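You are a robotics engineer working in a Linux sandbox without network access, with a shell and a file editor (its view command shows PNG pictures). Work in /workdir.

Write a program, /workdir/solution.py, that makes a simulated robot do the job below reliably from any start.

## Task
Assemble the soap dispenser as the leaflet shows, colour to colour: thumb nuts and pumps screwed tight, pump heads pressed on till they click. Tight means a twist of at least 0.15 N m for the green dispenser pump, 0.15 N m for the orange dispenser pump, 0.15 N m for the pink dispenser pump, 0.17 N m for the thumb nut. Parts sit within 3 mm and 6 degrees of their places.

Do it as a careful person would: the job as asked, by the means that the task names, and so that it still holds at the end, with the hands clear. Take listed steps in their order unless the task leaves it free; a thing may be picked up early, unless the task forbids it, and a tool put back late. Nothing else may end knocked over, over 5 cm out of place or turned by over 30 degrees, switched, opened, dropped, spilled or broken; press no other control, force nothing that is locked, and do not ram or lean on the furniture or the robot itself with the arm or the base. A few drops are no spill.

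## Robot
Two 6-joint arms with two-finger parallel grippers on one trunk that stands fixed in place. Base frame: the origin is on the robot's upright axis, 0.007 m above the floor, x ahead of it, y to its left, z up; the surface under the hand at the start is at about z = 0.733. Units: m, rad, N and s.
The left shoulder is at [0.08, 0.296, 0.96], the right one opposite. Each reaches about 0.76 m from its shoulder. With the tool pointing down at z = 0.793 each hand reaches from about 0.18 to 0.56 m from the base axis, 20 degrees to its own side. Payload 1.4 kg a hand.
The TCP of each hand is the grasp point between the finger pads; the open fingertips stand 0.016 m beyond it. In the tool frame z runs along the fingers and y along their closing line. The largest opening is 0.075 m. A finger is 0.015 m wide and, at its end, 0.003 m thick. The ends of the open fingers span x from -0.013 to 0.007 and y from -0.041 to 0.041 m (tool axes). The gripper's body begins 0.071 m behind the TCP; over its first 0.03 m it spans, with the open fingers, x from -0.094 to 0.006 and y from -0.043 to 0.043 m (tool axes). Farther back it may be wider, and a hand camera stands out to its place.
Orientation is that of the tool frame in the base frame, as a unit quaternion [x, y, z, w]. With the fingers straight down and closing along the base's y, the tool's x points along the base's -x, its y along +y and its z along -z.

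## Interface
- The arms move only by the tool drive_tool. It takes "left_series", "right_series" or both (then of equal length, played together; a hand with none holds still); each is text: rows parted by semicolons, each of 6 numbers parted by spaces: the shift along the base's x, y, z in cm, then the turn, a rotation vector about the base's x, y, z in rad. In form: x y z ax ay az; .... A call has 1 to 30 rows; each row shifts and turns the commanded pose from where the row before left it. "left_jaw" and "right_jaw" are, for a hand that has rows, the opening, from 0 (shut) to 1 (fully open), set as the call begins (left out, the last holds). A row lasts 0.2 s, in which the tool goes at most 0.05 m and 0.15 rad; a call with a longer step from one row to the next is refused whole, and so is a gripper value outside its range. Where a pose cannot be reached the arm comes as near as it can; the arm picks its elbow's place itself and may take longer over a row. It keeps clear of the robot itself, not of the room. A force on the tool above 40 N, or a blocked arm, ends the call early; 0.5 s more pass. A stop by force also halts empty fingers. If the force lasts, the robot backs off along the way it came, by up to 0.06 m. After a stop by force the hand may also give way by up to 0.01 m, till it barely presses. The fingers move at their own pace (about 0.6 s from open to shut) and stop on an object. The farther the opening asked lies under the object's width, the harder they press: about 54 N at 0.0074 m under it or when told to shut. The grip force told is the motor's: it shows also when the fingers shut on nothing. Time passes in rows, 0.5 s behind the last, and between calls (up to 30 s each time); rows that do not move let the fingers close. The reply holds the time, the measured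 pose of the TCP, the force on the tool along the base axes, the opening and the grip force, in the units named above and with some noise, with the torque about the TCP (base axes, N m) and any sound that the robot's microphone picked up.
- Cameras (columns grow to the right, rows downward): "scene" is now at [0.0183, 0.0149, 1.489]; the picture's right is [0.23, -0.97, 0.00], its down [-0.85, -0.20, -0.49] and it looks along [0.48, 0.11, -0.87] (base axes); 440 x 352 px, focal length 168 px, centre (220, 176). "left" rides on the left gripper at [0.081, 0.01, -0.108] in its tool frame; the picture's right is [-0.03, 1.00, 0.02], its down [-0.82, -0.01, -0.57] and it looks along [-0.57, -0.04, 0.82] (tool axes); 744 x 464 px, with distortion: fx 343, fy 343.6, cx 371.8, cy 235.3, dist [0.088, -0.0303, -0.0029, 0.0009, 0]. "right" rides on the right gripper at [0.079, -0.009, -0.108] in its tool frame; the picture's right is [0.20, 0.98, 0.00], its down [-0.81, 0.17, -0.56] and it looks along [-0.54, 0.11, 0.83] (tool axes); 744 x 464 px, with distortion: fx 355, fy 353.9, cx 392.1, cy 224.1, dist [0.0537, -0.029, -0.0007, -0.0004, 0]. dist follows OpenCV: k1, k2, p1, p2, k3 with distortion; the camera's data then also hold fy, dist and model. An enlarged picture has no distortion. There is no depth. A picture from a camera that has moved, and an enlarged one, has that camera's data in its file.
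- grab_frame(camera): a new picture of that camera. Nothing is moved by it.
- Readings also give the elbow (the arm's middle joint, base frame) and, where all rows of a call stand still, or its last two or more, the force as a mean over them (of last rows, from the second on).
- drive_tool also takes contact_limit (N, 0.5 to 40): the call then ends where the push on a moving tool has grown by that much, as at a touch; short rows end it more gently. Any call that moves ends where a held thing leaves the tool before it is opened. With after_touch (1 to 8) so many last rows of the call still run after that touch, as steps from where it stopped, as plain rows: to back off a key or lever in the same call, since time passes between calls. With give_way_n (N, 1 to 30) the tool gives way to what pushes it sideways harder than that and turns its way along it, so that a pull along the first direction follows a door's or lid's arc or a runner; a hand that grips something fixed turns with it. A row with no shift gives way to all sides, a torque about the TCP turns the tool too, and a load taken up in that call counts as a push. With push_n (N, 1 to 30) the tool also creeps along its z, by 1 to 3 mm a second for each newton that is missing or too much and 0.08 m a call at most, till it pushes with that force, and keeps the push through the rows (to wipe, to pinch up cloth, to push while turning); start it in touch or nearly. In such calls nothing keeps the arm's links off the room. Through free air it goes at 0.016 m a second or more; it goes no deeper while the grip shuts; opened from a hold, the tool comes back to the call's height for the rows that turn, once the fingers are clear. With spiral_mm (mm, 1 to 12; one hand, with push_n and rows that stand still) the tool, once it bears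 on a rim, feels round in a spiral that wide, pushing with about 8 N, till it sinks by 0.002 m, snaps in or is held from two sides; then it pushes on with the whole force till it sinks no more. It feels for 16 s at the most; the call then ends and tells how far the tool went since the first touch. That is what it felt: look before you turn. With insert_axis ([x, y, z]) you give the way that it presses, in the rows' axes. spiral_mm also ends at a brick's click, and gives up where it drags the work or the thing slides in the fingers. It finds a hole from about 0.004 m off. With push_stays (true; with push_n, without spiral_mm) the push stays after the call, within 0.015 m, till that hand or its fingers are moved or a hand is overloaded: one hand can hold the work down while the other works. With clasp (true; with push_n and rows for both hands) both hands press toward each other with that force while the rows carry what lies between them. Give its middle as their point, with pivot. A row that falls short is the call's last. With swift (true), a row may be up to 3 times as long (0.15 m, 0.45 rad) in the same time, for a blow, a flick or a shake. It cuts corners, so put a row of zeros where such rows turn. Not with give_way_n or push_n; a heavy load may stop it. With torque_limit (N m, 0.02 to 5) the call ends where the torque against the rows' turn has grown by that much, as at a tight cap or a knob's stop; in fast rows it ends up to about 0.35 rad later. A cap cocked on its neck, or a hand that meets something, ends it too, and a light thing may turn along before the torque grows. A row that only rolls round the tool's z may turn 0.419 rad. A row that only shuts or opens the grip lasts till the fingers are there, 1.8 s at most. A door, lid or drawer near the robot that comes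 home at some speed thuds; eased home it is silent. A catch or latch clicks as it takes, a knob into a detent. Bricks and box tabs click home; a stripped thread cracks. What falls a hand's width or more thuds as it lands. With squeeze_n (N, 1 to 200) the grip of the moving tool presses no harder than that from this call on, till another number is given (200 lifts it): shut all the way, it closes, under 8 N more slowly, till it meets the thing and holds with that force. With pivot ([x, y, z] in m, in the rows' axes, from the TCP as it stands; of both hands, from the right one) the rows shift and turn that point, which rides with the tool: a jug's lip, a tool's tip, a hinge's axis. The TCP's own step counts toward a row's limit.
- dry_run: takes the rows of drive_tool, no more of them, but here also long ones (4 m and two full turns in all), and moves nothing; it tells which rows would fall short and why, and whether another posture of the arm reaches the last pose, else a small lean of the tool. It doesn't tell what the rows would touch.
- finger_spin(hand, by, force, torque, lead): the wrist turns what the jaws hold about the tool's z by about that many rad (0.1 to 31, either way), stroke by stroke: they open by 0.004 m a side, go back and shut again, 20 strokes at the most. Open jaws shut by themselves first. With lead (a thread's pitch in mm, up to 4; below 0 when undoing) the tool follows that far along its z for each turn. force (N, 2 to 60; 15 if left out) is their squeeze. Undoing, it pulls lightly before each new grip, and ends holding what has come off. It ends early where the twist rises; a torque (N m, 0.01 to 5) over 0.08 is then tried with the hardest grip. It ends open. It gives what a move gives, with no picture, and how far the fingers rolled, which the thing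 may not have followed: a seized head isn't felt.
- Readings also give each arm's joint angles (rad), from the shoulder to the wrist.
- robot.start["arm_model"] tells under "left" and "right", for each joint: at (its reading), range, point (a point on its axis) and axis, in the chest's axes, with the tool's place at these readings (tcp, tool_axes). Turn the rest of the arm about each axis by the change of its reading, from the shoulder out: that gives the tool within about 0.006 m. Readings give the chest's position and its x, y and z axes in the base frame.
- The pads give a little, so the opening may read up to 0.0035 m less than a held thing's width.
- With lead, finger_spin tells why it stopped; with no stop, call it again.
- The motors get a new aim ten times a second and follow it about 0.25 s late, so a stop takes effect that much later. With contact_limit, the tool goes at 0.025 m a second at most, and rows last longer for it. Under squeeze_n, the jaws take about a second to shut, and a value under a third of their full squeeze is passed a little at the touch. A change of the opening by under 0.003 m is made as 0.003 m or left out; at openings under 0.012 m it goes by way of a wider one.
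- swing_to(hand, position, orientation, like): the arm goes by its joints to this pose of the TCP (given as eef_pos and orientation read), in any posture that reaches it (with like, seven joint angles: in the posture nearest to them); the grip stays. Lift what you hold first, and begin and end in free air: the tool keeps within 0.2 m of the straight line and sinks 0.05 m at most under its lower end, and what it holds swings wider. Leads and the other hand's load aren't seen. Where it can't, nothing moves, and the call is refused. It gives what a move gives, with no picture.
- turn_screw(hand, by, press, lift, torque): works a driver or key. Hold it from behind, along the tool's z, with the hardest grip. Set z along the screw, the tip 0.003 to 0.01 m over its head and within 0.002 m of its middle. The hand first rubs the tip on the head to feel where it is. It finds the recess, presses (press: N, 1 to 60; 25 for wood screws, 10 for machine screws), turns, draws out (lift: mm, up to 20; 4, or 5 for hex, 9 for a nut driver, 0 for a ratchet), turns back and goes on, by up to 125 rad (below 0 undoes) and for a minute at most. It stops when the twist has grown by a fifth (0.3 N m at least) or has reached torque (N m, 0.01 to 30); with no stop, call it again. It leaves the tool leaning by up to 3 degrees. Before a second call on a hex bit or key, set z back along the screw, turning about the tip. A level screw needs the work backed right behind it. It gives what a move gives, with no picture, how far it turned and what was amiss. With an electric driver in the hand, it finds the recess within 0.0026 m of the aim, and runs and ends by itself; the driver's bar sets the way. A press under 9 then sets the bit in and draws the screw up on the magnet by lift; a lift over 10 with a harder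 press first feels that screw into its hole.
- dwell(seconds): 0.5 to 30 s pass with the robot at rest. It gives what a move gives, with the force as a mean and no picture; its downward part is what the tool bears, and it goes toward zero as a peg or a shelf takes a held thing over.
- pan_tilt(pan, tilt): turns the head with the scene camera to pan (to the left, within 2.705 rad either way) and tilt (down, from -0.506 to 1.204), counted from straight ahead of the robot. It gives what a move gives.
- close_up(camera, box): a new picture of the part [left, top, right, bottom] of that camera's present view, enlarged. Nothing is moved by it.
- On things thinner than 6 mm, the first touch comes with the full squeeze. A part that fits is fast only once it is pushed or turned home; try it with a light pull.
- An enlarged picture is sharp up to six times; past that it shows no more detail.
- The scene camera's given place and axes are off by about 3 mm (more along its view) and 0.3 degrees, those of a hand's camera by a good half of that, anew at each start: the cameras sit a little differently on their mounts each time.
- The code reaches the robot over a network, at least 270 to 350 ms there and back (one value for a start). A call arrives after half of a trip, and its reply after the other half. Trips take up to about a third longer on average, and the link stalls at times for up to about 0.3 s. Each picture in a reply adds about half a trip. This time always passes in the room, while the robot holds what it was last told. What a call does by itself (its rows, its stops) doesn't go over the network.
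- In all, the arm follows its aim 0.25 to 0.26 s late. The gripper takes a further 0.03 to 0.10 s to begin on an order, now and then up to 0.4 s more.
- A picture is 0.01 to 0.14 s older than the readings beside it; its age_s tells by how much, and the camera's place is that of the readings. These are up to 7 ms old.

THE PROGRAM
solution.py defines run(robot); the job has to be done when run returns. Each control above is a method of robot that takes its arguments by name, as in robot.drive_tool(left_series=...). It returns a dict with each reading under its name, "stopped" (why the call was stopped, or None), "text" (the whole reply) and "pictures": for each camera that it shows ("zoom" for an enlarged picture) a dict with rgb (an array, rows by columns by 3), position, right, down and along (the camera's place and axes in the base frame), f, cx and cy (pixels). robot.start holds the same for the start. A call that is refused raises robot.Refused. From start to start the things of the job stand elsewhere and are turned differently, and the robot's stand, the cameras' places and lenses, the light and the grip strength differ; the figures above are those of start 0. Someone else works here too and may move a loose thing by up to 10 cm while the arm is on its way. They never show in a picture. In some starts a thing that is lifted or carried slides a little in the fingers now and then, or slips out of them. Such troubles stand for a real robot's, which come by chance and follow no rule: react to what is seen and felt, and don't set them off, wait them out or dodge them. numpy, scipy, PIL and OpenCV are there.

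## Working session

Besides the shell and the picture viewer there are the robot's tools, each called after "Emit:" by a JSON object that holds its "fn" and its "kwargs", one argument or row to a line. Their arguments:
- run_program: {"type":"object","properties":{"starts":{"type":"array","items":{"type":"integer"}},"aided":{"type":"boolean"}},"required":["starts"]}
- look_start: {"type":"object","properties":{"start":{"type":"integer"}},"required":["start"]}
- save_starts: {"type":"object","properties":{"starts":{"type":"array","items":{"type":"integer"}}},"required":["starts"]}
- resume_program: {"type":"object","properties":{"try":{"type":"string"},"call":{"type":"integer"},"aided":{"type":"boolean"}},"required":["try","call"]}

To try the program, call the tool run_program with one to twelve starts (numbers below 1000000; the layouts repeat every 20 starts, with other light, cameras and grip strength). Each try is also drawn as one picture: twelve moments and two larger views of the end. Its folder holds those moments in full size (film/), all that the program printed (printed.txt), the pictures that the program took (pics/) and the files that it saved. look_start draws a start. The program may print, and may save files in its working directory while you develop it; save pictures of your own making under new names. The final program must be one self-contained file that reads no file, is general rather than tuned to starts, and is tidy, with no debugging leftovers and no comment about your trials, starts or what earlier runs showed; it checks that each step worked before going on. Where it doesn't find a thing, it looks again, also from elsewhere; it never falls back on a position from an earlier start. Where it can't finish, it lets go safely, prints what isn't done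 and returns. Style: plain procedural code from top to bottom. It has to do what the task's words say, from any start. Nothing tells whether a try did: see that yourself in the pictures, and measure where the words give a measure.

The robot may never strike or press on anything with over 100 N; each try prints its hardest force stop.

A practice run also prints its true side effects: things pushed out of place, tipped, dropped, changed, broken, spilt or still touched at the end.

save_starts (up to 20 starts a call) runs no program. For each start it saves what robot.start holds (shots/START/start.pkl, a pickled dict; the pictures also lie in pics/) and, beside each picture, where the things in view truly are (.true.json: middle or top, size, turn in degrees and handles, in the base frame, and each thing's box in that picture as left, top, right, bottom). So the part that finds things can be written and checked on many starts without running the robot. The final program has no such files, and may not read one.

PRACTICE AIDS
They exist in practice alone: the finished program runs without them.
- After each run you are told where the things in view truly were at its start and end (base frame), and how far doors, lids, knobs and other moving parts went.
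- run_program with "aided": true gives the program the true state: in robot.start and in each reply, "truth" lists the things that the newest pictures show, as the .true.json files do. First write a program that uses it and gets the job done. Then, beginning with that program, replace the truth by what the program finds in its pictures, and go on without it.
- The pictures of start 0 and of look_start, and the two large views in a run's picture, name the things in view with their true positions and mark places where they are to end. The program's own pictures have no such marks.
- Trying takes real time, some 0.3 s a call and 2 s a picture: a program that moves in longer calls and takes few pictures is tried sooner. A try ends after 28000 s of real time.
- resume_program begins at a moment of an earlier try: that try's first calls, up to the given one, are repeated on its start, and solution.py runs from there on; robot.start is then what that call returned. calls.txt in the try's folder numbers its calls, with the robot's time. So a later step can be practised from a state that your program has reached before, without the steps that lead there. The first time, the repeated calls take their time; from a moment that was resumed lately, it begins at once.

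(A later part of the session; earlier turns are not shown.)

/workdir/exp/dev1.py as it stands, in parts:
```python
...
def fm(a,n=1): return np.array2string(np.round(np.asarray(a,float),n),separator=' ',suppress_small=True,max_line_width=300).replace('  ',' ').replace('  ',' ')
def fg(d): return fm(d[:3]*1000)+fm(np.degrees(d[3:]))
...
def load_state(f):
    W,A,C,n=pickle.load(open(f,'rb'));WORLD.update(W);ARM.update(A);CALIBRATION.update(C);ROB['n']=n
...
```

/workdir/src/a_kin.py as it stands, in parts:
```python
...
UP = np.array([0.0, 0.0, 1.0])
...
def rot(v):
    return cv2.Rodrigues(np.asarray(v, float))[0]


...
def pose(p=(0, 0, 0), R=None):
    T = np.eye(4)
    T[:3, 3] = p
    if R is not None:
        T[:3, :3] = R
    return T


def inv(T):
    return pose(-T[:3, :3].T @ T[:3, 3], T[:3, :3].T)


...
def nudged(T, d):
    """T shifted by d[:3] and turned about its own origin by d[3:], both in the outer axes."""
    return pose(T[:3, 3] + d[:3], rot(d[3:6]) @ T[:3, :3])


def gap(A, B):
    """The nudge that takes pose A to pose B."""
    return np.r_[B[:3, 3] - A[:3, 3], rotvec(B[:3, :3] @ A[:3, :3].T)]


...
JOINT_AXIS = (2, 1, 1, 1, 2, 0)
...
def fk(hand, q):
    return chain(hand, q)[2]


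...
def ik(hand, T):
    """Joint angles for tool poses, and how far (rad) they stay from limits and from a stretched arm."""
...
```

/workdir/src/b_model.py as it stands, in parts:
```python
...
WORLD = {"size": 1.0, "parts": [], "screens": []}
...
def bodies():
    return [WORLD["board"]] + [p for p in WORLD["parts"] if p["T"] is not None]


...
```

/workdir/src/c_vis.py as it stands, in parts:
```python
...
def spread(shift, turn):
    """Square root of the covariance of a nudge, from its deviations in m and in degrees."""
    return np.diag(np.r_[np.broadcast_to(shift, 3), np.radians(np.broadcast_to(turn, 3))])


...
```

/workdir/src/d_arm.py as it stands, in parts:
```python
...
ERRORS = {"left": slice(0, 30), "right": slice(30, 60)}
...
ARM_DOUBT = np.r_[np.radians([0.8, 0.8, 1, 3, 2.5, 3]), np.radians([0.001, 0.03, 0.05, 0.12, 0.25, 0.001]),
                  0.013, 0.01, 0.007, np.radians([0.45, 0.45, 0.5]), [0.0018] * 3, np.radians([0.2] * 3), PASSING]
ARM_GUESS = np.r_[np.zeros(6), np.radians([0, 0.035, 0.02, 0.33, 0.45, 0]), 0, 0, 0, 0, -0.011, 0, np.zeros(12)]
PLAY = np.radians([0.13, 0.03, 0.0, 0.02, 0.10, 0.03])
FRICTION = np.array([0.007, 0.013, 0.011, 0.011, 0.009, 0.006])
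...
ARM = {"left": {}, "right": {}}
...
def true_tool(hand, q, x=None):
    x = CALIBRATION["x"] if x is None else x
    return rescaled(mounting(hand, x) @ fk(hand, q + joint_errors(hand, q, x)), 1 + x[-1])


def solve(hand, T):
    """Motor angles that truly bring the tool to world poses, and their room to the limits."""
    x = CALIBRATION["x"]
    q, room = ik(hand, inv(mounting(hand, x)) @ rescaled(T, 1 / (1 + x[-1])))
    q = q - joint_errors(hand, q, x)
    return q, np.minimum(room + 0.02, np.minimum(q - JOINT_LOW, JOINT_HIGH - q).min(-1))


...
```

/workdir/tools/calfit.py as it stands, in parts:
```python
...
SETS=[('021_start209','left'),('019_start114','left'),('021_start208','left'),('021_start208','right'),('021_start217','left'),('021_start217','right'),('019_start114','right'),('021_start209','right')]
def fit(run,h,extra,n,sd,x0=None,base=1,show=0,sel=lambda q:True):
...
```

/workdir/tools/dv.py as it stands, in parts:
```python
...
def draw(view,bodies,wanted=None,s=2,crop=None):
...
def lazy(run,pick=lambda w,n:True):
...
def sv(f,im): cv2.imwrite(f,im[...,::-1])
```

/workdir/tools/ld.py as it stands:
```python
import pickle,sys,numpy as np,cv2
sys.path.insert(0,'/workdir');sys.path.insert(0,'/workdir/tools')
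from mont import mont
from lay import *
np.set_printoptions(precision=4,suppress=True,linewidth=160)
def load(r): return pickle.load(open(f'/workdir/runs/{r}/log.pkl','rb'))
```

```bash
cd /workdir/tools; cat > q_.py <<'E'
from calfit import *
from multiprocessing import Pool
def damp(J,v,lam):
    return np.einsum('nji,nj->ni',J,np.linalg.solve(J@J.transpose(0,2,1)+lam**2*np.eye(J.shape[1]),np.broadcast_to(v,J.shape[:2])[...,None])[...,0])
def A(h,Q,J,e,p): return damp(J,np.r_[e[:3],0,0,0],e[3])
def B(h,Q,J,e,p): return np.c_[damp(J[:,:3,:3],e[:3],e[3]),np.zeros((len(Q),3))]
def C(h,Q,J,e,p): return damp(J[:,:3],e[:3],e[3])
def D(h,Q,J,e,p): return Q*e
def E(h,Q,J,e,p): return np.sin(Q)*e[:6]+(np.cos(Q)-1)*e[6:]
M={'none':(lambda *a:0,0,[],None,1),'A':(A,4,[.013,.01,.007,.03],[0,0,0,.03],.1),'B':(B,4,[.013,.01,.007,.03],[0,0,0,.03],.1),'C':(C,4,[.013,.01,.007,.03],[0,0,0,.03],.1),'gain':(D,6,[.02]*6,None,1),'sin':(E,12,[.02]*12,None,1)}
def one(a):
    m,(run,h)=a;p,x,y,n=fit(run,h,*M[m]);return '%s %s %s n=%d %.2f mm %.2f deg'%(m,run,h,n,x,y),fm(np.degrees(p[:6])),fg(p[12:18]),fm(p[24:]*1e3)
if __name__=='__main__':
    for r in Pool(2).map(one,[(m,s) for s in SETS[:2]+SETS[6:7] for m in M]):print(*r)
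E
time python3 q_.py
```

```text
none 021_start209 left n=43 4.53 mm 0.40 deg [ 0.2 -0.2 -2.8 7.8 -1.6 -2.2] [ 21.4 8.5 -32.2][-0.7 -1. 0.1] [-30.6]
A 021_start209 left n=43 3.91 mm 0.39 deg [ 0.1 -0.5 -0.1 5.3 -1.9 -2.4] [-6.3 0.1 -0.8][-0.3 -1. 0. ] [-19.7 29.5 6.9 -15.1 15.5]
B 021_start209 left n=43 4.73 mm 0.51 deg [-0.1 0.1 -2.3 5.6 -1.4 -1.9] [10.2 6.4 -7.7][-1. -1. -0.] [-20.1 9.9 4.4 -13.6 179.7]
C 021_start209 left n=43 4.79 mm 0.49 deg [ 0.2 1.3 -3.1 6. -1.6 -2.1] [12.5 8. -8.7][-0.9 -1.2 0.1] [-22.9 3.2 0.6 -9.2 160.6]
gain 021_start209 left n=43 4.40 mm 0.39 deg [ 0.2 0.3 -3.3 6. -1.6 -2.2] [ 22.1 9.8 -30.3][-0.7 -1. 0.1] [-34.2 -1.6 16.6 12.8 21.4 -1.5 0.1]
sin 021_start209 left n=43 3.92 mm 0.35 deg [ 0.3 0.1 -2.7 5.7 -1.8 -2.2] [ 22.2 10.2 -25.1][-0.6 -1. 0.1] [-36.6 13.7 31.9 20.1 5.1 -7.9 0.7 -52.7 30.9 -43.3 -14.1 -21. -3.5]
none 019_start114 left n=56 2.58 mm 0.31 deg [-0.1 -0.1 0.2 -4.1 1.1 0.3] [-13.9 -0.5 2.7][-0.1 -0.3 -0. ] [7.9]
A 019_start114 left n=56 2.49 mm 0.31 deg [-0. 0.3 -0.2 -3.8 1.2 0.4] [-0.2 0. -0.1][-0.2 -0.4 -0. ] [ 2.6 -14.6 0.9 0.2 38.9]
B 019_start114 left n=56 2.56 mm 0.31 deg [ 0.1 0.3 0.2 -4.1 1. 0.1] [-11.4 0.5 0.5][ 0.1 -0.3 0. ] [ 5.9 -2.9 -2.4 4.1 152.9]
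C 019_start114 left n=56 2.57 mm 0.30 deg [-0. -0.5 0.5 -4. 1.1 0.2] [-12.2 0.6 0.9][ 0.1 -0.2 -0. ] [ 6.4 -0.7 -1.7 0.1 35.1]
gain 019_start114 left n=56 2.55 mm 0.32 deg [ 0. -0.4 0.2 -3.6 1.1 0.3] [-12.7 -0.7 0.9][-0.1 -0.3 0. ] [ 6.1 3.8 3.2 -1. -6.2 0.7 0.5]
sin 019_start114 left n=56 2.46 mm 0.31 deg [-0. -0.1 0.5 -3.8 1.1 0.3] [-13.2 -0.8 2. ][-0.1 -0.4 -0. ] [ 6.6 -5.7 -11.1 -2.9 -10.4 1. 0.2 20.7 -13.7 5. -2.8 4.2 -1.8]
none 019_start114 right n=34 2.86 mm 0.33 deg [-0.5 -0.1 -1.3 5.7 1.6 -4.5] [ 18.1 3.4 -18.8][-0.4 -0.5 -0.2] [-4.]
A 019_start114 right n=34 2.39 mm 0.34 deg [-0.4 -0.4 -0.1 4.4 1.7 -4.4] [-5.6 0.2 -0.6][-0.5 -0.6 -0.2] [ 6.4 24.3 5.7 -7.8 4.3]
B 019_start114 right n=34 2.88 mm 0.38 deg [-0.4 0.4 -1.3 4.7 1.5 -4.6] [ 9.1 2.7 -2.4][-0.2 -0.6 -0.2] [ 5.2 8.5 2.4 -9.5 185.8]
C 019_start114 right n=34 2.97 mm 0.37 deg [-0.5 0.6 -1.7 5.1 1.5 -4.5] [12.5 2.4 -3.2][-0.3 -0.6 -0.2] [ 0.1 2.7 1.4 -8.2 99.1]
gain 019_start114 right n=34 2.75 mm 0.32 deg [-0.5 0.5 -2. 4.6 1.6 -4.5] [ 17.9 2. -16.6][-0.4 -0.5 -0.2] [-7.1 -1.8 8.5 12.7 15.5 -4.5 0.6]
sin 019_start114 right n=34 2.63 mm 0.31 deg [-0.5 0.4 -2.5 4.4 1.6 -4.4] [ 17.3 1.3 -13.9][-0.4 -0.5 -0.2] [ -7.4 0.6 17.9 18.9 13.9 -6.3 -0.8 7.2 18.8 -23.5 -5.8 -1.3 2.1]
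real	0m6.092s
user	0m11.255s
sys	0m0.193s
```

```bash
cd /workdir/tools; cat > q_.py <<'E'
from calfit import *
run,h=SETS[0]
load_state(f'/workdir/runs/{run}/state_cal.pkl');B=inv(WORLD['base'])
D=[o for o in pickle.load(open('/tmp/cal_%s.pkl'%run,'rb')) if o[1]==h]
for o in sorted(D,key=lambda o:o[2][2]):
    T=B@o[4]@inv(ARM[h]['mount']);F=fk(h,o[2]);q,_=ik(h,T)
    print(o[0],fm(o[2],2),fg(gap(F,T)),'dq',fm(np.degrees(q-o[2])),'sd',fm(np.sqrt(np.diag(o[5])[:3])*1e3))
E
python3 q_.py
```

```text
211 [-0.02 1.12 -0.98 1.16 -0.38 -1.94] [-19.9 -2. -7. ][-2.3 5.8 1.3] dq [ 0.2 -1.9 4.7 2.2 -2.1 -1.8] sd [1.1 0.9 0.7]
70 [-0.28 1.17 -0.97 1.25 0.33 1.76] [-24.2 -3.1 -9.2][-1.1 4.7 1.9] dq [-0.5 -1.4 3.5 2.9 -2.2 -2.7] sd [0.6 1. 0.7]
387 [-0.68 1.11 -0.96 0.79 0.31 -0.4 ] [-6.1 14.2 -8. ][0.4 5.2 0.8] dq [ 1.5 2.7 -5.5 7.4 -2.8 -1.1] sd [0.6 0.7 0.7]
307 [-0.27 1.03 -0.92 0.93 0.08 -0.05] [-16.8 -4.4 -7.6][-1.6 5.5 0.7] dq [-0.1 2.9 -5.4 7.5 -2.2 -2.1] sd [0.4 0.7 1. ]
213 [-0.33 1.04 -0.91 0.96 0.22 -0.34] [-13.9 2.1 -7.3][-1.5 5.4 0.9] dq [ 0.7 3.4 -6.2 7.8 -2.7 -1.6] sd [0.5 0.8 1.1]
228 [-0.23 1.01 -0.9 0.92 -0.05 0.22] [-17.1 -3.2 -7.1][-1.6 5.8 1. ] dq [ 0.1 3. -5.6 7.7 -2.1 -2.2] sd [0.6 0.7 1.1]
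141 [-0.38 1.18 -0.89 0.28 0. 0.07] [-14.1 2.1 -12.9][-0.9 6. -0.3] dq [ 0.4 1.1 -2.7 6.8 -2.4 -2.1] sd [1. 0.5 0.4]
454 [-0.34 1.07 -0.87 1.29 0.19 1.7 ] [-22. -0.3 -6.3][-0.8 5. 2. ] dq [-0.2 0. 0.4 4.4 -2.3 -2.3] sd [0.5 0.7 0.5]
258 [-0.32 0.99 -0.79 0.81 -0.49 0.81] [-16.8 2. -4.5][-0.4 6.6 0.9] dq [ 0.3 2.3 -4.7 7.6 -1.9 -2. ] sd [0.5 0.5 0.7]
309 [-0.1 1. -0.78 0.85 -0.4 0.8 ] [-18.2 -8.9 -5.3][-2. 6.3 0.9] dq [-0.4 2.3 -4.5 7.3 -1.8 -2.5] sd [0.6 0.9 1.2]
494 [-0.27 0.96 -0.78 0.54 -0.07 0.16] [-11.9 0.1 -11.4][-1.6 5.9 0.3] dq [ 0.5 2.9 -5.5 7.7 -2.3 -2.1] sd [0.6 0.5 0.9]
199 [-0.79 1.05 -0.75 0.98 0.91 1.87] [ 2.8 19.7 -13.1][0.3 3.6 1.3] dq [ 2. -0.5 2. 1.2 -2.4 0.1] sd [0.7 1.1 0.4]
119 [-0.42 1.08 -0.72 1.08 -0.11 -1.78] [-8.1 15.6 -0.5][0. 5.3 2.4] dq [ 1.8 1.3 -2.4 5.9 -2. -0.8] sd [0.6 0.7 0.5]
451 [-0.6 0.98 -0.7 0.61 0.13 -0.1 ] [-1.6 15. -6.6][-0.1 5.3 1.1] dq [ 2. 3. -6.2 7.7 -3. -1.1] sd [0.5 0.6 0.7]
391 [-0.2 0.94 -0.64 1.23 0.19 1.31] [-14.9 -2. -3.3][-1.4 4.4 2.5] dq [ 0.2 2.1 -3.5 5.9 -2.3 -2.3] sd [1.3 0.6 0.8]
395 [-0.23 0.89 -0.64 0.82 -0.15 0.46] [-11.1 2. -4.6][-1.6 5.5 1.7] dq [ 0.7 3.1 -6. 7.5 -2.2 -2.1] sd [0.6 0.6 1.1]
456 [-0.29 1. -0.59 0.18 -0.06 0.12] [ -6.7 2.5 -12.1][-1.6 5.8 0. ] dq [ 0.8 2.8 -5.9 8.1 -2.5 -2. ] sd [0.6 0.8 0.5]
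385 [-0.62 0.91 -0.56 1.2 -0.12 -1.19] [ 3.4 19.1 2.5][1.1 4.5 2.8] dq [ 2.7 2.1 -3.8 5.9 -1.6 -0.1] sd [0.7 0.6 0.6]
56 [-0.36 0.89 -0.56 0.4 -0.01 0.09] [-5.7 6.1 -7.9][-1.2 5.6 0.5] dq [ 1.1 3. -6.4 8.2 -2.6 -1.7] sd [0.6 0.5 1. ]
216 [-0.19 0.88 -0.54 0.51 -0.2 0.33] [-8.2 1. -8.5][-2.1 5.9 0.8] dq [ 0.8 3.5 -6.6 8. -2.4 -2.1] sd [0.5 0.6 0.9]
230 [-0.68 0.83 -0.54 0.99 0.75 1.97] [ -1.7 18.5 -14.6][-0. 3.9 1.6] dq [ 1.9 0.2 0.9 2.4 -2.4 -0.5] sd [0.8 1.2 0.4]
447 [-0.57 0.89 -0.54 1.24 -0.09 -0.88] [ 2.7 15.3 3.9][0.7 4.4 3. ] dq [ 2.5 2.8 -4.9 6.3 -1.7 -0.3] sd [0.5 0.9 0.6]
836 [-0.53 0.91 -0.51 1.33 -0.14 -0.57] [ 2.5 11.5 6.9][0.8 4.1 3.1] dq [ 2.2 2.8 -5.2 6.3 -1.4 -0.6] sd [0.6 1. 0.6]
568 [-0.62 0.89 -0.51 0.41 0.33 -0.29] [ 0.4 15.2 -9.7][-0.1 5. 0.6] dq [ 2.1 2.1 -4.1 6.4 -3.1 -0.9] sd [0.5 0.7 0.7]
372 [-0.12 0.86 -0.5 0.9 -0.36 1.09] [-12.2 -1.4 -0.9][-1.9 5.5 2. ] dq [ 0.4 2.4 -4.8 6.8 -2. -2.4] sd [0.5 0.7 0.9]
233 [-0.24 0.83 -0.48 0.44 -0.02 0.11] [-5.9 3.3 -7.9][-1.9 5.4 0.7] dq [ 1. 3.2 -6.3 7.9 -2.5 -1.9] sd [0.5 0.8 0.8]
728 [-0.13 0.84 -0.46 0.87 -0.12 0.58] [-8.9 -2.8 -3.4][-2.1 5.3 2. ] dq [ 0.4 3.6 -6.4 7.4 -2.2 -2.3] sd [0.4 0.5 0.8]
58 [-0.65 0.93 -0.46 0.69 0.33 -0.65] [ 1.2 17.8 -2.4][0.1 4.7 1.6] dq [ 2.5 1.9 -4.1 6.1 -2.8 -0.2] sd [0.5 0.5 0.5]
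292 [-0.33 0.75 -0.43 1.04 0.14 -0.64] [-3.5 7.6 -0.4][-1.3 4.7 2.2] dq [ 1.8 3.4 -5.9 6.7 -2.6 -0.9] sd [0.5 0.9 0.7]
344 [-0.53 0.78 -0.42 0.81 0.66 -1. ] [-1. 12.9 -3.9][-0.8 4. 1. ] dq [ 2. 1.6 -3.4 4.9 -2.8 -0. ] sd [0.5 0.4 0.6]
48 [-0.1 0.88 -0.41 0.5 -0.29 0.55] [-8.3 0.6 -3.9][-2.6 5.6 1.5] dq [ 0.8 2.9 -6.1 7.8 -2.2 -2.4] sd [0.5 0.7 0.8]
60 [-0.71 0.87 -0.35 0.99 0.03 -0.76] [ 3.1 18.4 2.4][1.3 4.3 2.7] dq [ 2.7 1.8 -3.3 5.6 -1.7 0. ] sd [0.8 0.5 0.9]
111 [-0.07 0.83 -0.3 0.78 -0.19 0.9 ] [-9.9 -6.5 -2. ][-2.6 5.2 1.9] dq [ 0.2 2.7 -5. 6.7 -2.5 -2.5] sd [0.5 0.6 1. ]
68 [-0.04 0.75 -0.24 0.52 -0.02 0.16] [-5.4 -1.6 -4.6][-3.4 5. 1.4] dq [ 0.9 3.4 -6.5 7.9 -2.8 -2.2] sd [0.6 0.9 0.9]
115 [ 0.06 0.95 -0.15 1.23 -0.26 -0.43] [ 4.8 -1.7 11.7][-1.5 4.3 3.5] dq [ 0.9 3. -5.9 6.9 -2.2 -1.7] sd [0.6 0.4 0.5]
433 [-0.56 0.66 -0.14 1.11 -0.03 -0.34] [0.2 8.4 4.5][0.6 4. 2.9] dq [ 2. 2.3 -3.8 5.2 -1.6 -0.7] sd [0.9 1.1 0.7]
562 [-0.08 0.65 -0.11 0.57 -0.22 0.6 ] [-7.3 -1.4 -2.6][-2.5 5.4 2. ] dq [ 0.7 2.8 -5.1 7. -2.2 -2.4] sd [0.4 0.6 0.8]
767 [ 0.07 0.46 0.21 0.51 -0.27 0.76] [-5.9 -6.7 -1.6][-3.2 5. 2.1] dq [ 0.2 2.5 -4.4 6.2 -2. -2.9] sd [0.6 0.6 1. ]
197 [ 0.17 0.53 0.24 0.35 -0.2 0.59] [-4.1 -9.5 -2.1][-4. 4.5 1.9] dq [-0.1 2.4 -4.6 6.6 -2.1 -3.1] sd [0.7 0.6 0.8]
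66 [ 0.3 0.49 0.27 0.58 -0.38 1.26] [ -5.3 -13.7 2.2][-4. 4.5 2.3] dq [-0.7 1.7 -3.7 5.9 -1.9 -3.8] sd [0.6 1.1 1.6]
439 [ 0.61 0.22 0.52 0.63 -0.38 1.31] [ 2.1 -22.1 -0.4][-5.4 3. 2.5] dq [-2.2 1.7 -2.3 4. -1.9 -5.5] sd [1.1 1.2 1.7]
246 [ 0.2 -0.3 0.9 0.77 -0.64 1.38] [ -1.8 -10.8 1.8][-3.6 5.1 2.2] dq [-1.1 3.1 -2.4 2.1 -1.9 -4.7] sd [0.8 1. 1.2]
249 [ 0.16 -0.25 0.98 0.61 -0.63 1.33] [ -1.9 -10.5 2.1][-3.4 5.1 2. ] dq [-1. 3. -2.7 2.5 -1.9 -4.4] sd [0.7 0.9 1. ]
```

```bash
cd /workdir/tools; cat > q_.py <<'E'
from calfit import *
from multiprocessing import Pool
def frames(Q):
    R=np.broadcast_to(np.eye(3),(len(Q),3,3));out=[]
    for j,k in enumerate(JOINT_AXIS):
        R=R@Rotation.from_rotvec(Q[:,j,None]*np.eye(3)[k]).as_matrix();out.append(R)
    return np.array(out)
def fit2(run,h,links,show=0,loss='linear'):
    load_state(f'/workdir/runs/{run}/state_cal.pkl');B=inv(WORLD['base'])
    D=[o for o in pickle.load(open('/tmp/cal_%s.pkl'%run,'rb')) if o[1]==h];Q=np.array([o[2] for o in D])
    PL=np.array([-PLAY*np.clip(o[3]/FRICTION*2,-1,1) for o in D]);Ts=np.array([o[4] for o in D]);F=frames(Q)[links]
    Wt=np.array([np.linalg.cholesky(np.linalg.inv(o[5]+spread(.0005,.08)**2)).T for o in D])
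    SD=np.r_[ARM_DOUBT[:24],.015,[.015]*3*len(links)];X0=np.r_[ARM_GUESS[:24],0,np.zeros(3*len(links))]
    def errs(p):
        x=np.zeros(61);x[ERRORS[h]][:24]=p[:24];x[-1]=p[24];m=nudged(ARM[h]['mount'],p[18:24])
        T=true_tool(h,Q+PL,x)@pose(m[:3,3]*(1+x[-1]),m[:3,:3])
        T[:,:3,3]+=np.einsum('lnij,lj->ni',F,p[25:].reshape(-1,3))@B[:3,:3]
        return np.c_[(Ts-T)[:,:3,3],Rotation.from_matrix(Ts[:,:3,:3]@T[:,:3,:3].transpose(0,2,1)).as_rotvec()]
    r=least_squares(lambda z:np.r_[np.einsum('nij,nj->ni',Wt,errs(X0+z*SD)).ravel(),z],np.zeros(len(SD)),loss=loss);p=X0+r.x*SD;E=errs(p)
    if show:
        for i in np.argsort(Q[:,2])[:show]:
            R=rot(-UP*Q[i,0])@B[:3,:3];print(D[i][0],fm(Q[i],2),fg(np.r_[R@E[i,:3],R@E[i,3:]]))
    return '%s %s %s %.2f mm %.2f deg'%(run,h,links,np.sqrt((E[:,:3]**2).sum(1).mean())*1e3,np.degrees(np.sqrt((E[:,3:]**2).sum(1).mean()))),fm(np.degrees(p[:6])),fg(p[12:18]),fg(p[18:24]),fm(p[24:]*1e3,0)
if __name__=='__main__':
    for r in Pool(2).starmap(fit2,[(*s,l) for s in SETS[:2]+SETS[6:7] for l in ([],[5],[0,1,2,3,4,5])]):print(*r)
    fit2(*SETS[0],[],43,'soft_l1')
E
time python3 q_.py
```

```text
021_start209 left [] 4.53 mm 0.40 deg [ 0.2 -0.2 -2.8 7.8 -1.6 -2.2] [ 21.4 8.5 -32.2][-0.7 -1. 0.1] [-2.3 0.3 1.5][ 0.2 0. -0. ] [-31.]
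021_start209 left [5] 4.54 mm 0.40 deg [ 0.2 -0.2 -2.8 7.7 -1.6 -2.2] [ 21.5 8.6 -32.2][-0.7 -1. 0.1] [-2.9 0.7 1.6][ 0.2 0. -0. ] [-31. -0. -0. -1.]
021_start209 left [0, 1, 2, 3, 4, 5] 3.99 mm 0.40 deg [ 0. 0.3 0.2 4. -1.8 -2.5] [21.8 -1.7 -4.7][-0.3 -0.7 -0. ] [-1.4 1.2 -0.5][ 0.1 0. -0. ] [-22. -3. 2. -22. 0. 2. -2. -9. 2. 19. 3. 2. -1. -0. 1. -1. -0. -1. 2.]
019_start114 left [] 2.58 mm 0.31 deg [-0.1 -0.1 0.2 -4.1 1.1 0.3] [-13.9 -0.5 2.7][-0.1 -0.3 -0. ] [-5.7 0.2 5.3][-0.1 0. -0. ] [8.]
019_start114 left [5] 2.55 mm 0.31 deg [-0.1 -0. 0.2 -4.2 1.1 0.3] [-13.7 -0.4 3.2][-0.1 -0.3 -0. ] [ 0.6 -0.4 -1.4][-0.1 0.1 0. ] [8. 7. 1. 6.]
019_start114 left [0, 1, 2, 3, 4, 5] 2.50 mm 0.31 deg [-0. -0.4 -0.2 -3.2 1.2 0.4] [-12.9 3.8 -0.5][-0.2 -0.3 -0. ] [-0.6 -0.2 -0.4][-0.1 0.1 0. ] [-2. 3. -0. -2. 2. -0. 3. 2. -0. -4. 1. -0. -1. 3. 0. -1. 3. 1. 4.]
019_start114 right [] 2.86 mm 0.33 deg [-0.5 -0.1 -1.3 5.7 1.6 -4.5] [ 18.1 3.4 -18.8][-0.4 -0.5 -0.2] [-0.4 -0.1 1.3][-0.1 0. -0. ] [-4.]
019_start114 right [5] 2.86 mm 0.33 deg [-0.5 -0.1 -1.3 5.6 1.6 -4.5] [ 18.2 3.3 -18.7][-0.4 -0.5 -0.2] [-1.8 1. 1.2][-0.1 0. -0. ] [-4. 0. -1. -1.]
019_start114 right [0, 1, 2, 3, 4, 5] 2.78 mm 0.34 deg [-0.4 -0.2 -0.5 4.9 1.6 -4.4] [18.1 3.1 -3.8][-0.5 -0.4 -0.2] [-3.3 -0.1 1.2][-0. 0. -0.] [-10. -10. -1. -18. 5. -1. 5. 4. -1. 6. 1. -1. 0. 0. 0. 0. 0. -1. -4.]
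211 [-0.02 1.12 -0.98 1.16 -0.38 -1.94] [-8.6 -9.8 -0.4][-0.1 0.4 -0.8]
70 [-0.28 1.17 -0.97 1.25 0.33 1.76] [ -3.8 -11.4 -1.1][ 0.1 0.2 -0.7]
387 [-0.68 1.11 -0.96 0.79 0.31 -0.4 ] [-0.1 -4.8 -0.1][-0.1 0.2 -0.3]
307 [-0.27 1.03 -0.92 0.93 0.08 -0.05] [-4.3 -9.2 -0.4][ 0. 0.3 -0.6]
213 [-0.33 1.04 -0.91 0.96 0.22 -0.34] [-3.6 -7.5 -0.3][-0.1 0.3 -0.7]
228 [-0.23 1.01 -0.9 0.92 -0.05 0.22] [-4. -7.6 -0.1][ 0.1 0.4 -0.6]
141 [-0.38 1.18 -0.89 0.28 0. 0.07] [-4.3 -8.7 -0.7][ 0. 0.2 -0.5]
454 [-0.34 1.07 -0.87 1.29 0.19 1.7 ] [-1.9 -7.4 -0.4][-0.1 0.2 -0.5]
258 [-0.32 0.99 -0.79 0.81 -0.49 0.81] [-1.3 -5.8 0.2][ 0.3 0.2 -0.4]
309 [-0.1 1. -0.78 0.85 -0.4 0.8 ] [-2.7 -5.7 0.1][ 0.1 0.3 -0.5]
494 [-0.27 0.96 -0.78 0.54 -0.07 0.16] [-1.3 -4.8 -0.4][ 0.1 0.1 -0.2]
199 [-0.79 1.05 -0.75 0.98 0.91 1.87] [2.7 2.2 0.9][-0. -0.2 -0.2]
119 [-0.42 1.08 -0.72 1.08 -0.11 -1.78] [-1.6 -3.9 0. ][ 0. 0.3 -0.2]
451 [-0.6 0.98 -0.7 0.61 0.13 -0.1 ] [1.9 1. 0.5][-0.1 -0.1 -0. ]
391 [-0.2 0.94 -0.64 1.23 0.19 1.31] [-1.3 -0.6 0.3][-0.1 -0.1 0. ]
395 [-0.23 0.89 -0.64 0.82 -0.15 0.46] [-0.4 -0.8 0.2][ 0. -0.1 0. ]
456 [-0.29 1. -0.59 0.18 -0.06 0.12] [ 0.7 -1. -0.5][-0. -0.1 -0.1]
385 [-0.62 0.91 -0.56 1.2 -0.12 -1.19] [1.1 1. 0.4][-0. -0.1 0.1]
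56 [-0.36 0.89 -0.56 0.4 -0.01 0.09] [1.3 0.4 1.6][ 0.1 -0. 0. ]
216 [-0.19 0.88 -0.54 0.51 -0.2 0.33] [ 1.4 0.9 -0.2][-0.1 -0.1 0. ]
230 [-0.68 0.83 -0.54 0.99 0.75 1.97] [2.4 1.7 0.5][-0.1 -0.2 -0.2]
447 [-0.57 0.89 -0.54 1.24 -0.09 -0.88] [1.1 0.4 0. ][ 0.1 -0.1 0.1]
836 [-0.53 0.91 -0.51 1.33 -0.14 -0.57] [-0. 0.2 0.5][ 0.1 -0.4 0.1]
568 [-0.62 0.89 -0.51 0.41 0.33 -0.29] [ 1.2 0.6 -0.6][-0. -0.1 -0. ]
372 [-0.12 0.86 -0.5 0.9 -0.36 1.09] [0.3 1.3 0.5][ 0.1 -0.2 0.1]
233 [-0.24 0.83 -0.48 0.44 -0.02 0.11] [1.3 1.1 0.8][-0. -0.1 0.1]
728 [-0.13 0.84 -0.46 0.87 -0.12 0.58] [ 0.8 0.4 -0.8][ 0. -0. 0.1]
58 [-0.65 0.93 -0.46 0.69 0.33 -0.65] [0.4 1.2 0.1][-0.1 0. -0. ]
292 [-0.33 0.75 -0.43 1.04 0.14 -0.64] [1.3 0.6 0.5][-0.1 0.1 0.2]
344 [-0.53 0.78 -0.42 0.81 0.66 -1. ] [ 1.2 -0.3 0.3][-0. -0. -0.1]
48 [-0.1 0.88 -0.41 0.5 -0.29 0.55] [0.7 2.9 0.7][-0.1 -0.1 0.3]
60 [-0.71 0.87 -0.35 0.99 0.03 -0.76] [-0.9 1.1 -0.4][-0. -0. 0.1]
111 [-0.07 0.83 -0.3 0.78 -0.19 0.9 ] [-0.1 0.5 -1.1][-0.1 -0.2 0. ]
68 [-0.04 0.75 -0.24 0.52 -0.02 0.16] [0.8 1.6 0.5][-0.2 0.1 -0. ]
115 [ 0.06 0.95 -0.15 1.23 -0.26 -0.43] [-1.9 1.1 1.4][-0.1 -0.2 0.2]
433 [-0.56 0.66 -0.14 1.11 -0.03 -0.34] [-1.1 -0.9 -0.9][ 0.3 -0.4 0.2]
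562 [-0.08 0.65 -0.11 0.57 -0.22 0.6 ] [-0.1 1. 0.5][-0. -0. 0.2]
767 [ 0.07 0.46 0.21 0.51 -0.27 0.76] [-1.2 1.1 0.8][ 0.1 -0.1 0.2]
197 [ 0.17 0.53 0.24 0.35 -0.2 0.59] [-1.3 0.9 1. ][-0. -0.1 0.1]
66 [ 0.3 0.49 0.27 0.58 -0.38 1.26] [-1.4 1.4 2.7][ 0.1 -0.1 0.2]
439 [ 0.61 0.22 0.52 0.63 -0.38 1.31] [-2.4 -0.2 1. ][ 0.1 -0.1 0.2]
246 [ 0.2 -0.3 0.9 0.77 -0.64 1.38] [-2. 0.4 -1.1][-0.1 0.2 0.3]
249 [ 0.16 -0.25 0.98 0.61 -0.63 1.33] [-2.6 0.5 -0.7][0.1 0.1 0.2]
real	0m2.094s
user	0m3.430s
sys	0m0.144s
```

```bash
cd /workdir/tools; cat dv.py; cat ../exp/dev1.py; cat cv.py
```

```text
from ld import *
import glob,time
from ortho import trueB
exec(''.join(open(f).read() for f in sorted(glob.glob('/workdir/src/*.py'))))
def undist(p):
    if 'dist' in p and p.get('dist') is not None and np.any(p['dist']):
        K=np.array([[p['f'],0,p['cx']-.5],[0,p['fy'],p['cy']-.5],[0,0,1]]);K2=K.copy();K2[1,1]=p['f']
        m=cv2.initUndistortRectifyMap(K,np.array(p['dist']),None,K2,p['rgb'].shape[1::-1],cv2.CV_32FC1)
        p=dict(p);p['rgb']=cv2.remap(p['rgb'],*m,cv2.INTER_CUBIC,borderMode=cv2.BORDER_REPLICATE)
    return p
def draw(view,bodies,wanted=None,s=2,crop=None):
    im=cv2.resize((255*(view['rgb']/255.)**.7).astype(np.uint8),None,fx=s,fy=s,interpolation=cv2.INTER_CUBIC)
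    e=expected_edges(view,bodies,range(len(bodies)) if wanted is None else wanted,5)
    if len(e['owner']):
        uv=project(view,placed(e,bodies))[0]
        o,w=candidates(*profiles(view,e,uv,6));ok=(w/(1+o**2)**2).max(1)>.08
        for u,k in zip(uv,ok): cv2.circle(im,tuple(np.round(((u+.5)*s-.5)*16).astype(int).tolist()),10,(0,255,255) if k else (255,0,0),-1,cv2.LINE_AA,4)
    if crop is not None:
        u=project(view,crop[0])[0]*s; im=cv2.getRectSubPix(im,(crop[1],crop[1]),(float(round(u[0]))+.5,float(round(u[1]))+.5))
    return im
exec(open('/workdir/exp/dev1.py').read())
class Fake:
    def __init__(s,n): s.start=start(n);s.start['truth']=layout(n%20)
def fake_world(n):
    WORLD.clear();WORLD.update(size=1.,parts=[],screens=[],order=tuple(COLOURS));GRASPS.clear();r=Fake(n);world_from_truth(r);wake(r);return r
def get(name): return [p for p in WORLD['parts'] if p['name']==name][0]
OUT={}
def kept(*a): return list(lazy(*a))
def lazy(run,pick=lambda w,n:True):
    with open(f'/workdir/runs/{run}/views.pkl','rb') as f:
        while True:
            try: w,V,W=pickle.load(f)
            except EOFError: return
            if not pick(w,W.get('n')): continue
            for v in V:
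                if v['rgb'].ndim<3: v.update({k:cv2.imdecode(v[k],-1) for k in('rgb','hidden')})
                v['soft']=softened(v['rgb'])
                if 'fingers' not in v: v['fingers']=[];v['hidden']=v['hidden']*2
            WORLD['size']=W['size']
            for p in W['parts']: p.update(outline=OUT.get((p['kind'],W['size'])) if (p['kind'],W['size']) in OUT else OUT.setdefault((p['kind'],W['size']),new_part(p['kind'],p['paint'])['outline']),ruled_out=[])
            if 'leaflet' in W: W['screens']=[dict(T=W['base'],shape=TRUNK),W['leaflet']]
            yield w,V,W
CL=np.array([[0,0,255],[150,110,60],[90,50,20],[40,80,70],[0,0,0],[120,120,120],[200,220,255],[255,255,255],[0,255,0],[255,128,0],[255,100,200]],np.uint8)
def classes(v):
    if 'looks' not in v: sort_pixels(v)
    im=CL[as_map(v,v['looks']).astype(int)];im[~v['shown']]=60;return im
def gam(im): return (255*(im/255.)**.7).astype(np.uint8)
def sv(f,im): cv2.imwrite(f,im[...,::-1])

import pickle, time
LOG=[];T0=time.time();TR=open('trace.txt','w') if __name__ not in('dv','__main__x') else None
STD=('stops so far','clock','left_','right_','chest','head pan','left joints allow','right joints allow')
def fm(a,n=1): return np.array2string(np.round(np.asarray(a,float),n),separator=' ',suppress_small=True,max_line_width=300).replace('  ',' ').replace('  ',' ')
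def fg(d): return fm(d[:3]*1000)+fm(np.degrees(d[3:]))
def trace(what,*a):
    if TR is None and what not in ('plan','recognised'): return
    if what=='drive':
        h,r=a;A=ARM[h];LOG.append((h,A['aim'],A['q'],A['wrench'],r['clock']))
        ROB['Mz']='Mz %.2f'%A['wrench'][5]
        x=[l for l in r['text'].split('\n') if not l.startswith(STD)]
        if not x: return
        s='SAID '+' | '.join(x)
    elif what=='locate': s='locate %s n=%d found=%.2f far=%.1f %s'%(a[0],a[1]['count'],a[1]['found'],a[1]['far'],fg(a[2]))
    elif what in('held','seen','below'): s='%s %s n=%d f=%.2f s=%.2f c=%.2f %s at %s %s'%(what,a[0]['name'],a[1]['count'],a[1]['found'],a[1]['score'],a[1].get('covered',0),fg(a[2]),mine(a[0]),truth_of(a[0]))
    elif what=='recognised':
        F=sorted(a[1],key=lambda f:-f[0]);F=F[:1]+[f for f in F[1:] if np.abs(f[2]-F[0][2])[:3,2].max()>.2 or np.linalg.norm((f[2]-F[0][2])[:3,3])>.004][:1]
        s='recognised %s (%d) '%(a[0]['name'],len(a[1]))+' | '.join('%.2f %.2f %s'%(f[0],f[1],mine(dict(a[0],T=f[2]))) for f in F)+(' '+truth_of(dict(a[0],T=F[0][2])) if F else '')
    elif what=='settle': s='settle %s %d %.2f'%(a[0],a[1],a[2]*1000)
    else: s=what+' '+' '.join(fm(x,2) if isinstance(x,(np.ndarray,float,np.floating)) else str(x) for x in a)
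    if TR is None: return print(s)
    TR.write('%d %.0f/%.0f %s\n'%(ROB['n'],ROB['clock'],time.time()-T0,s));TR.flush()
ROB={'n':0,'clock':0,'truth':{}}
class Spy:
    def __init__(s,r): s.r=r;s.start=r.start;s.Refused=r.Refused
    def __getattr__(s,k):
        def f(**kw):
            ROB['n']+=1;r=getattr(s.r,k)(**kw);ROB['clock']=r.get('clock',ROB['clock']);ROB['last']=r if 'left_grip_force' in r else ROB.get('last')
            if r.get('truth'):
                new=r['truth'];nn=[t for t in new if 'nut' in t['name']];on=[t for t in ROB['truth'] if 'nut' in t['name']]
                if len(nn)==1 and len(on)==2: on=[max(on,key=lambda t:np.linalg.norm(np.subtract(t['centre'],nn[0]['centre'])) if not any(a['held'] is not None and a['held']['kind']=='nut' for a in ARM.values()) else -t.get('stamp',0)*t.get('moving',0))]
                elif len(nn)==2: on=[]
                for t in nn: t['stamp']=ROB['n'];t['moving']=all(t['centre']!=u['centre'] for u in ROB['truth']) or any(t['centre']==u['centre'] and u.get('moving') for u in ROB['truth'])
                ROB['truth']=new+on+[t for t in ROB['truth'] if t['name'] not in [u['name'] for u in new] and 'nut' not in t['name']]
            return r
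        return f
def mine(p):
    o=p['outline'];c=(o.min(0)+o.max(0))/2+(p['kind']=='nut')*kit([0,0,1.3]);T=p['T']
    return '%s yaw %.0f tilt %.1f'%(fm(apply(T,c)*1e3),np.degrees(np.arctan2(T[1,0],T[0,0])),np.degrees(np.arccos(np.clip(T[2,2],-1,1))))
def truth_of(part):
    """true middle (world mm), yaw, tilt"""
    L=[t for t in ROB['truth'] if t['name'].split()[-1]==part['kind'] and (part['paint'] not in COLOURS or t['name'].startswith(COLOURS[part['paint']]))]
    if not L: return 'no truth'
    t=min(L,key=lambda t:np.linalg.norm(apply(WORLD['true'],t['centre'])-part['T'][:3,3]))
    return 'TRUE %s yaw %.0f tilt %d'%(fm(apply(WORLD['true'],t['centre'])*1000*WORLD['size']/WORLD.get('truesize',WORLD['size'])),np.degrees(wrap(np.radians(t['yaw'])+np.arctan2(WORLD['true'][1,0],WORLD['true'][0,0]))),t['tilt'])
def world_from_truth(robot):
    L=robot.start['truth'];tr={t['name']:t for t in L}
    b=tr['dispenser board'];hd=tr['dispenser holder']
    M=inv(pose(hd['centre'][:2]+[hd['foot_top_z'][0]],rot(UP*np.radians(b['yaw']))))
    WORLD.update(size=b['size'][0]/.578,base=M,true=M,eye=M@view_of(robot.start['pictures']['scene'])['T'])
    WORLD['board']=dict(T=np.eye(4),shape=board_shape((GREEN,ORANGE,PINK)),landmark=True)
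    fit_leaflet(dict(view_of(robot.start['pictures']['scene']),T=WORLD['eye']))
    for t in L:
        kind=t['name'].split()[-1]
        if kind not in('bottle','bar','nut','pump','head'): continue
        T=pose(t['centre'][:2]+[t['foot_top_z'][0]+(kit(43.7) if kind=='pump' else 0)],rot(UP*np.radians(t['yaw'])))
        if kind=='head': T=T@pose(kit([0,8.5,0]))
        paint={v:k for k,v in COLOURS.items()}.get(t['name'].split()[0],BLACK if kind=='bar' else CHROME)
        WORLD['parts'].append(dict(new_part(kind,paint),T=M@T))
def save_state(tag):
    pickle.dump((WORLD,ARM,CALIBRATION,ROB['n']),open('state_%s.pkl'%tag,'wb'));pickle.dump(LOG,open('log.pkl','wb'));trace('STATE',tag)
def load_state(f):
    W,A,C,n=pickle.load(open(f,'rb'));WORLD.update(W);ARM.update(A);CALIBRATION.update(C);ROB['n']=n
def show(hand,part,P,tag):
    A=ARM[hand];R=WORLD['base'][:3,:3];F=R@A['wrench'][:3];M=R@A['wrench'][3:]+np.cross(tool(hand)[:3,3]-P[:3,3],F)
    trace(tag,fg(gap(P,part['T'])),'F',fm(F),fm(M,2),'dq',fm((A['aim']-A['q']-A['bias'])*1e3,0),'open %.1f'%(A['opening']*1e3),'grip',ROB['last'][hand+'_grip_force'])
def keep(what,*views):
    import copy
    with open('views.pkl','ab') as f: pickle.dump((what,[{k:cv2.imencode('.png' if k=='hidden' else '.jpg',v[k],[cv2.IMWRITE_JPEG_QUALITY,97,cv2.IMWRITE_JPEG_SAMPLING_FACTOR,0x111111]*(k=='rgb'))[1] if k in('rgb','hidden') else v[k] for k in('rgb','f','c','hidden','T','fingers')} for v in views],dict({k:v for k,v in WORLD.items() if k!='lens'},n=ROB['n'],truth=ROB['truth'],tools={h:tool(h) for h in HANDS},openings={h:ARM[h]['opening'] for h in HANDS},parts=[dict(p,outline=None) for p in WORLD['parts']])),f)
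def tie_truth(robot):
    tr={t['name']:t for t in robot.start.get('truth',[])}
    if tr:
        b=tr['dispenser board'];hd=tr['dispenser holder'];ROB['truth']=robot.start['truth']
        WORLD.update(true=inv(pose(hd['centre'][:2]+[hd['foot_top_z'][0]],rot(UP*np.radians(b['yaw'])))),truesize=b['size'][0]/.578)
# cv.py out run:n,n,n ... : crops of kept confirm/held views round the part
import sys
from dv import *
def part_of(w,W,V):
    name=w.split(' ',1)[1] if w.split()[0] in('confirm','held','hunt') else w
    P=[p for p in W['parts'] if p['name']==name and p['T'] is not None]
    if not P: return None
    v=V[-1];mid=np.array(v['rgb'].shape[1::-1])/2
    return min(P,key=lambda p:np.linalg.norm(project(v,middle_of(p))[0]-mid))
if __name__=='__main__':
    ims=[]
    for a in sys.argv[2:]:
        run,ns=a.split(':');ns=[int(x) for x in ns.split(',')]
        for w,V,W in kept(run,lambda w,n:n in ns):
            WORLD.update(W);p=part_of(w,W,V)
            for v in V:
                im=draw(v,bodies(),[index_of(p)] if p else [0],1)
                im=cv2.resize(im,(496,309),interpolation=cv2.INTER_AREA);cv2.putText(im,'%s %d %s'%(run[4:],W['n'],w),(4,14),0,.45,(255,255,0));ims.append(im)
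    while len(ims)%4: ims.append(ims[0]*0)
    sv(sys.argv[1],np.vstack([np.hstack(ims[i:i+4]) for i in range(0,len(ims),4)]))
```

```bash
cd /workdir/tools; cat > q_.py <<'E'
from dv import *
run='021_start209'
load_state(f'/workdir/runs/{run}/state_cal.pkl')
D={o[0]:o for o in pickle.load(open('/tmp/cal_%s.pkl'%run,'rb'))}
ims=[]
for m in (307,211,56):
  for w,V,W in lazy(run,lambda w,n:w!='survey' and 0<=n-m<5):
    WORLD.update(W)
    vs=[v for v in V if v['f']<400 and np.linalg.norm((v['T']-D[m][4])[:3,3])<.025]
    if not vs: continue
    v=vs[0];a=draw(v,bodies(),[0],1.3);print(m,w,fg(gap(v['T'],D[m][4])),fm(v['T'][:3,3]*1e3));v['T']=D[m][4];b=draw(v,bodies(),[0],1.3);ims.append(np.hstack([a,b]));break
sv('/tmp/a.png',np.vstack(ims))
E
python3 q_.py
```

```text
307 orange bottle [ -1.7 -11. -1.1][-0.1 0.3 -0.6] [-86.5 30. 200.3]
211 orange bottle [ -1.4 -13.7 -2.4][-0. 0.4 -0.8] [ 32.9 90.1 271.2]
56 hunt nut [-0.1 0.1 0.4][-0. 0.1 -0. ] [-40.9 15.1 165.9]
```

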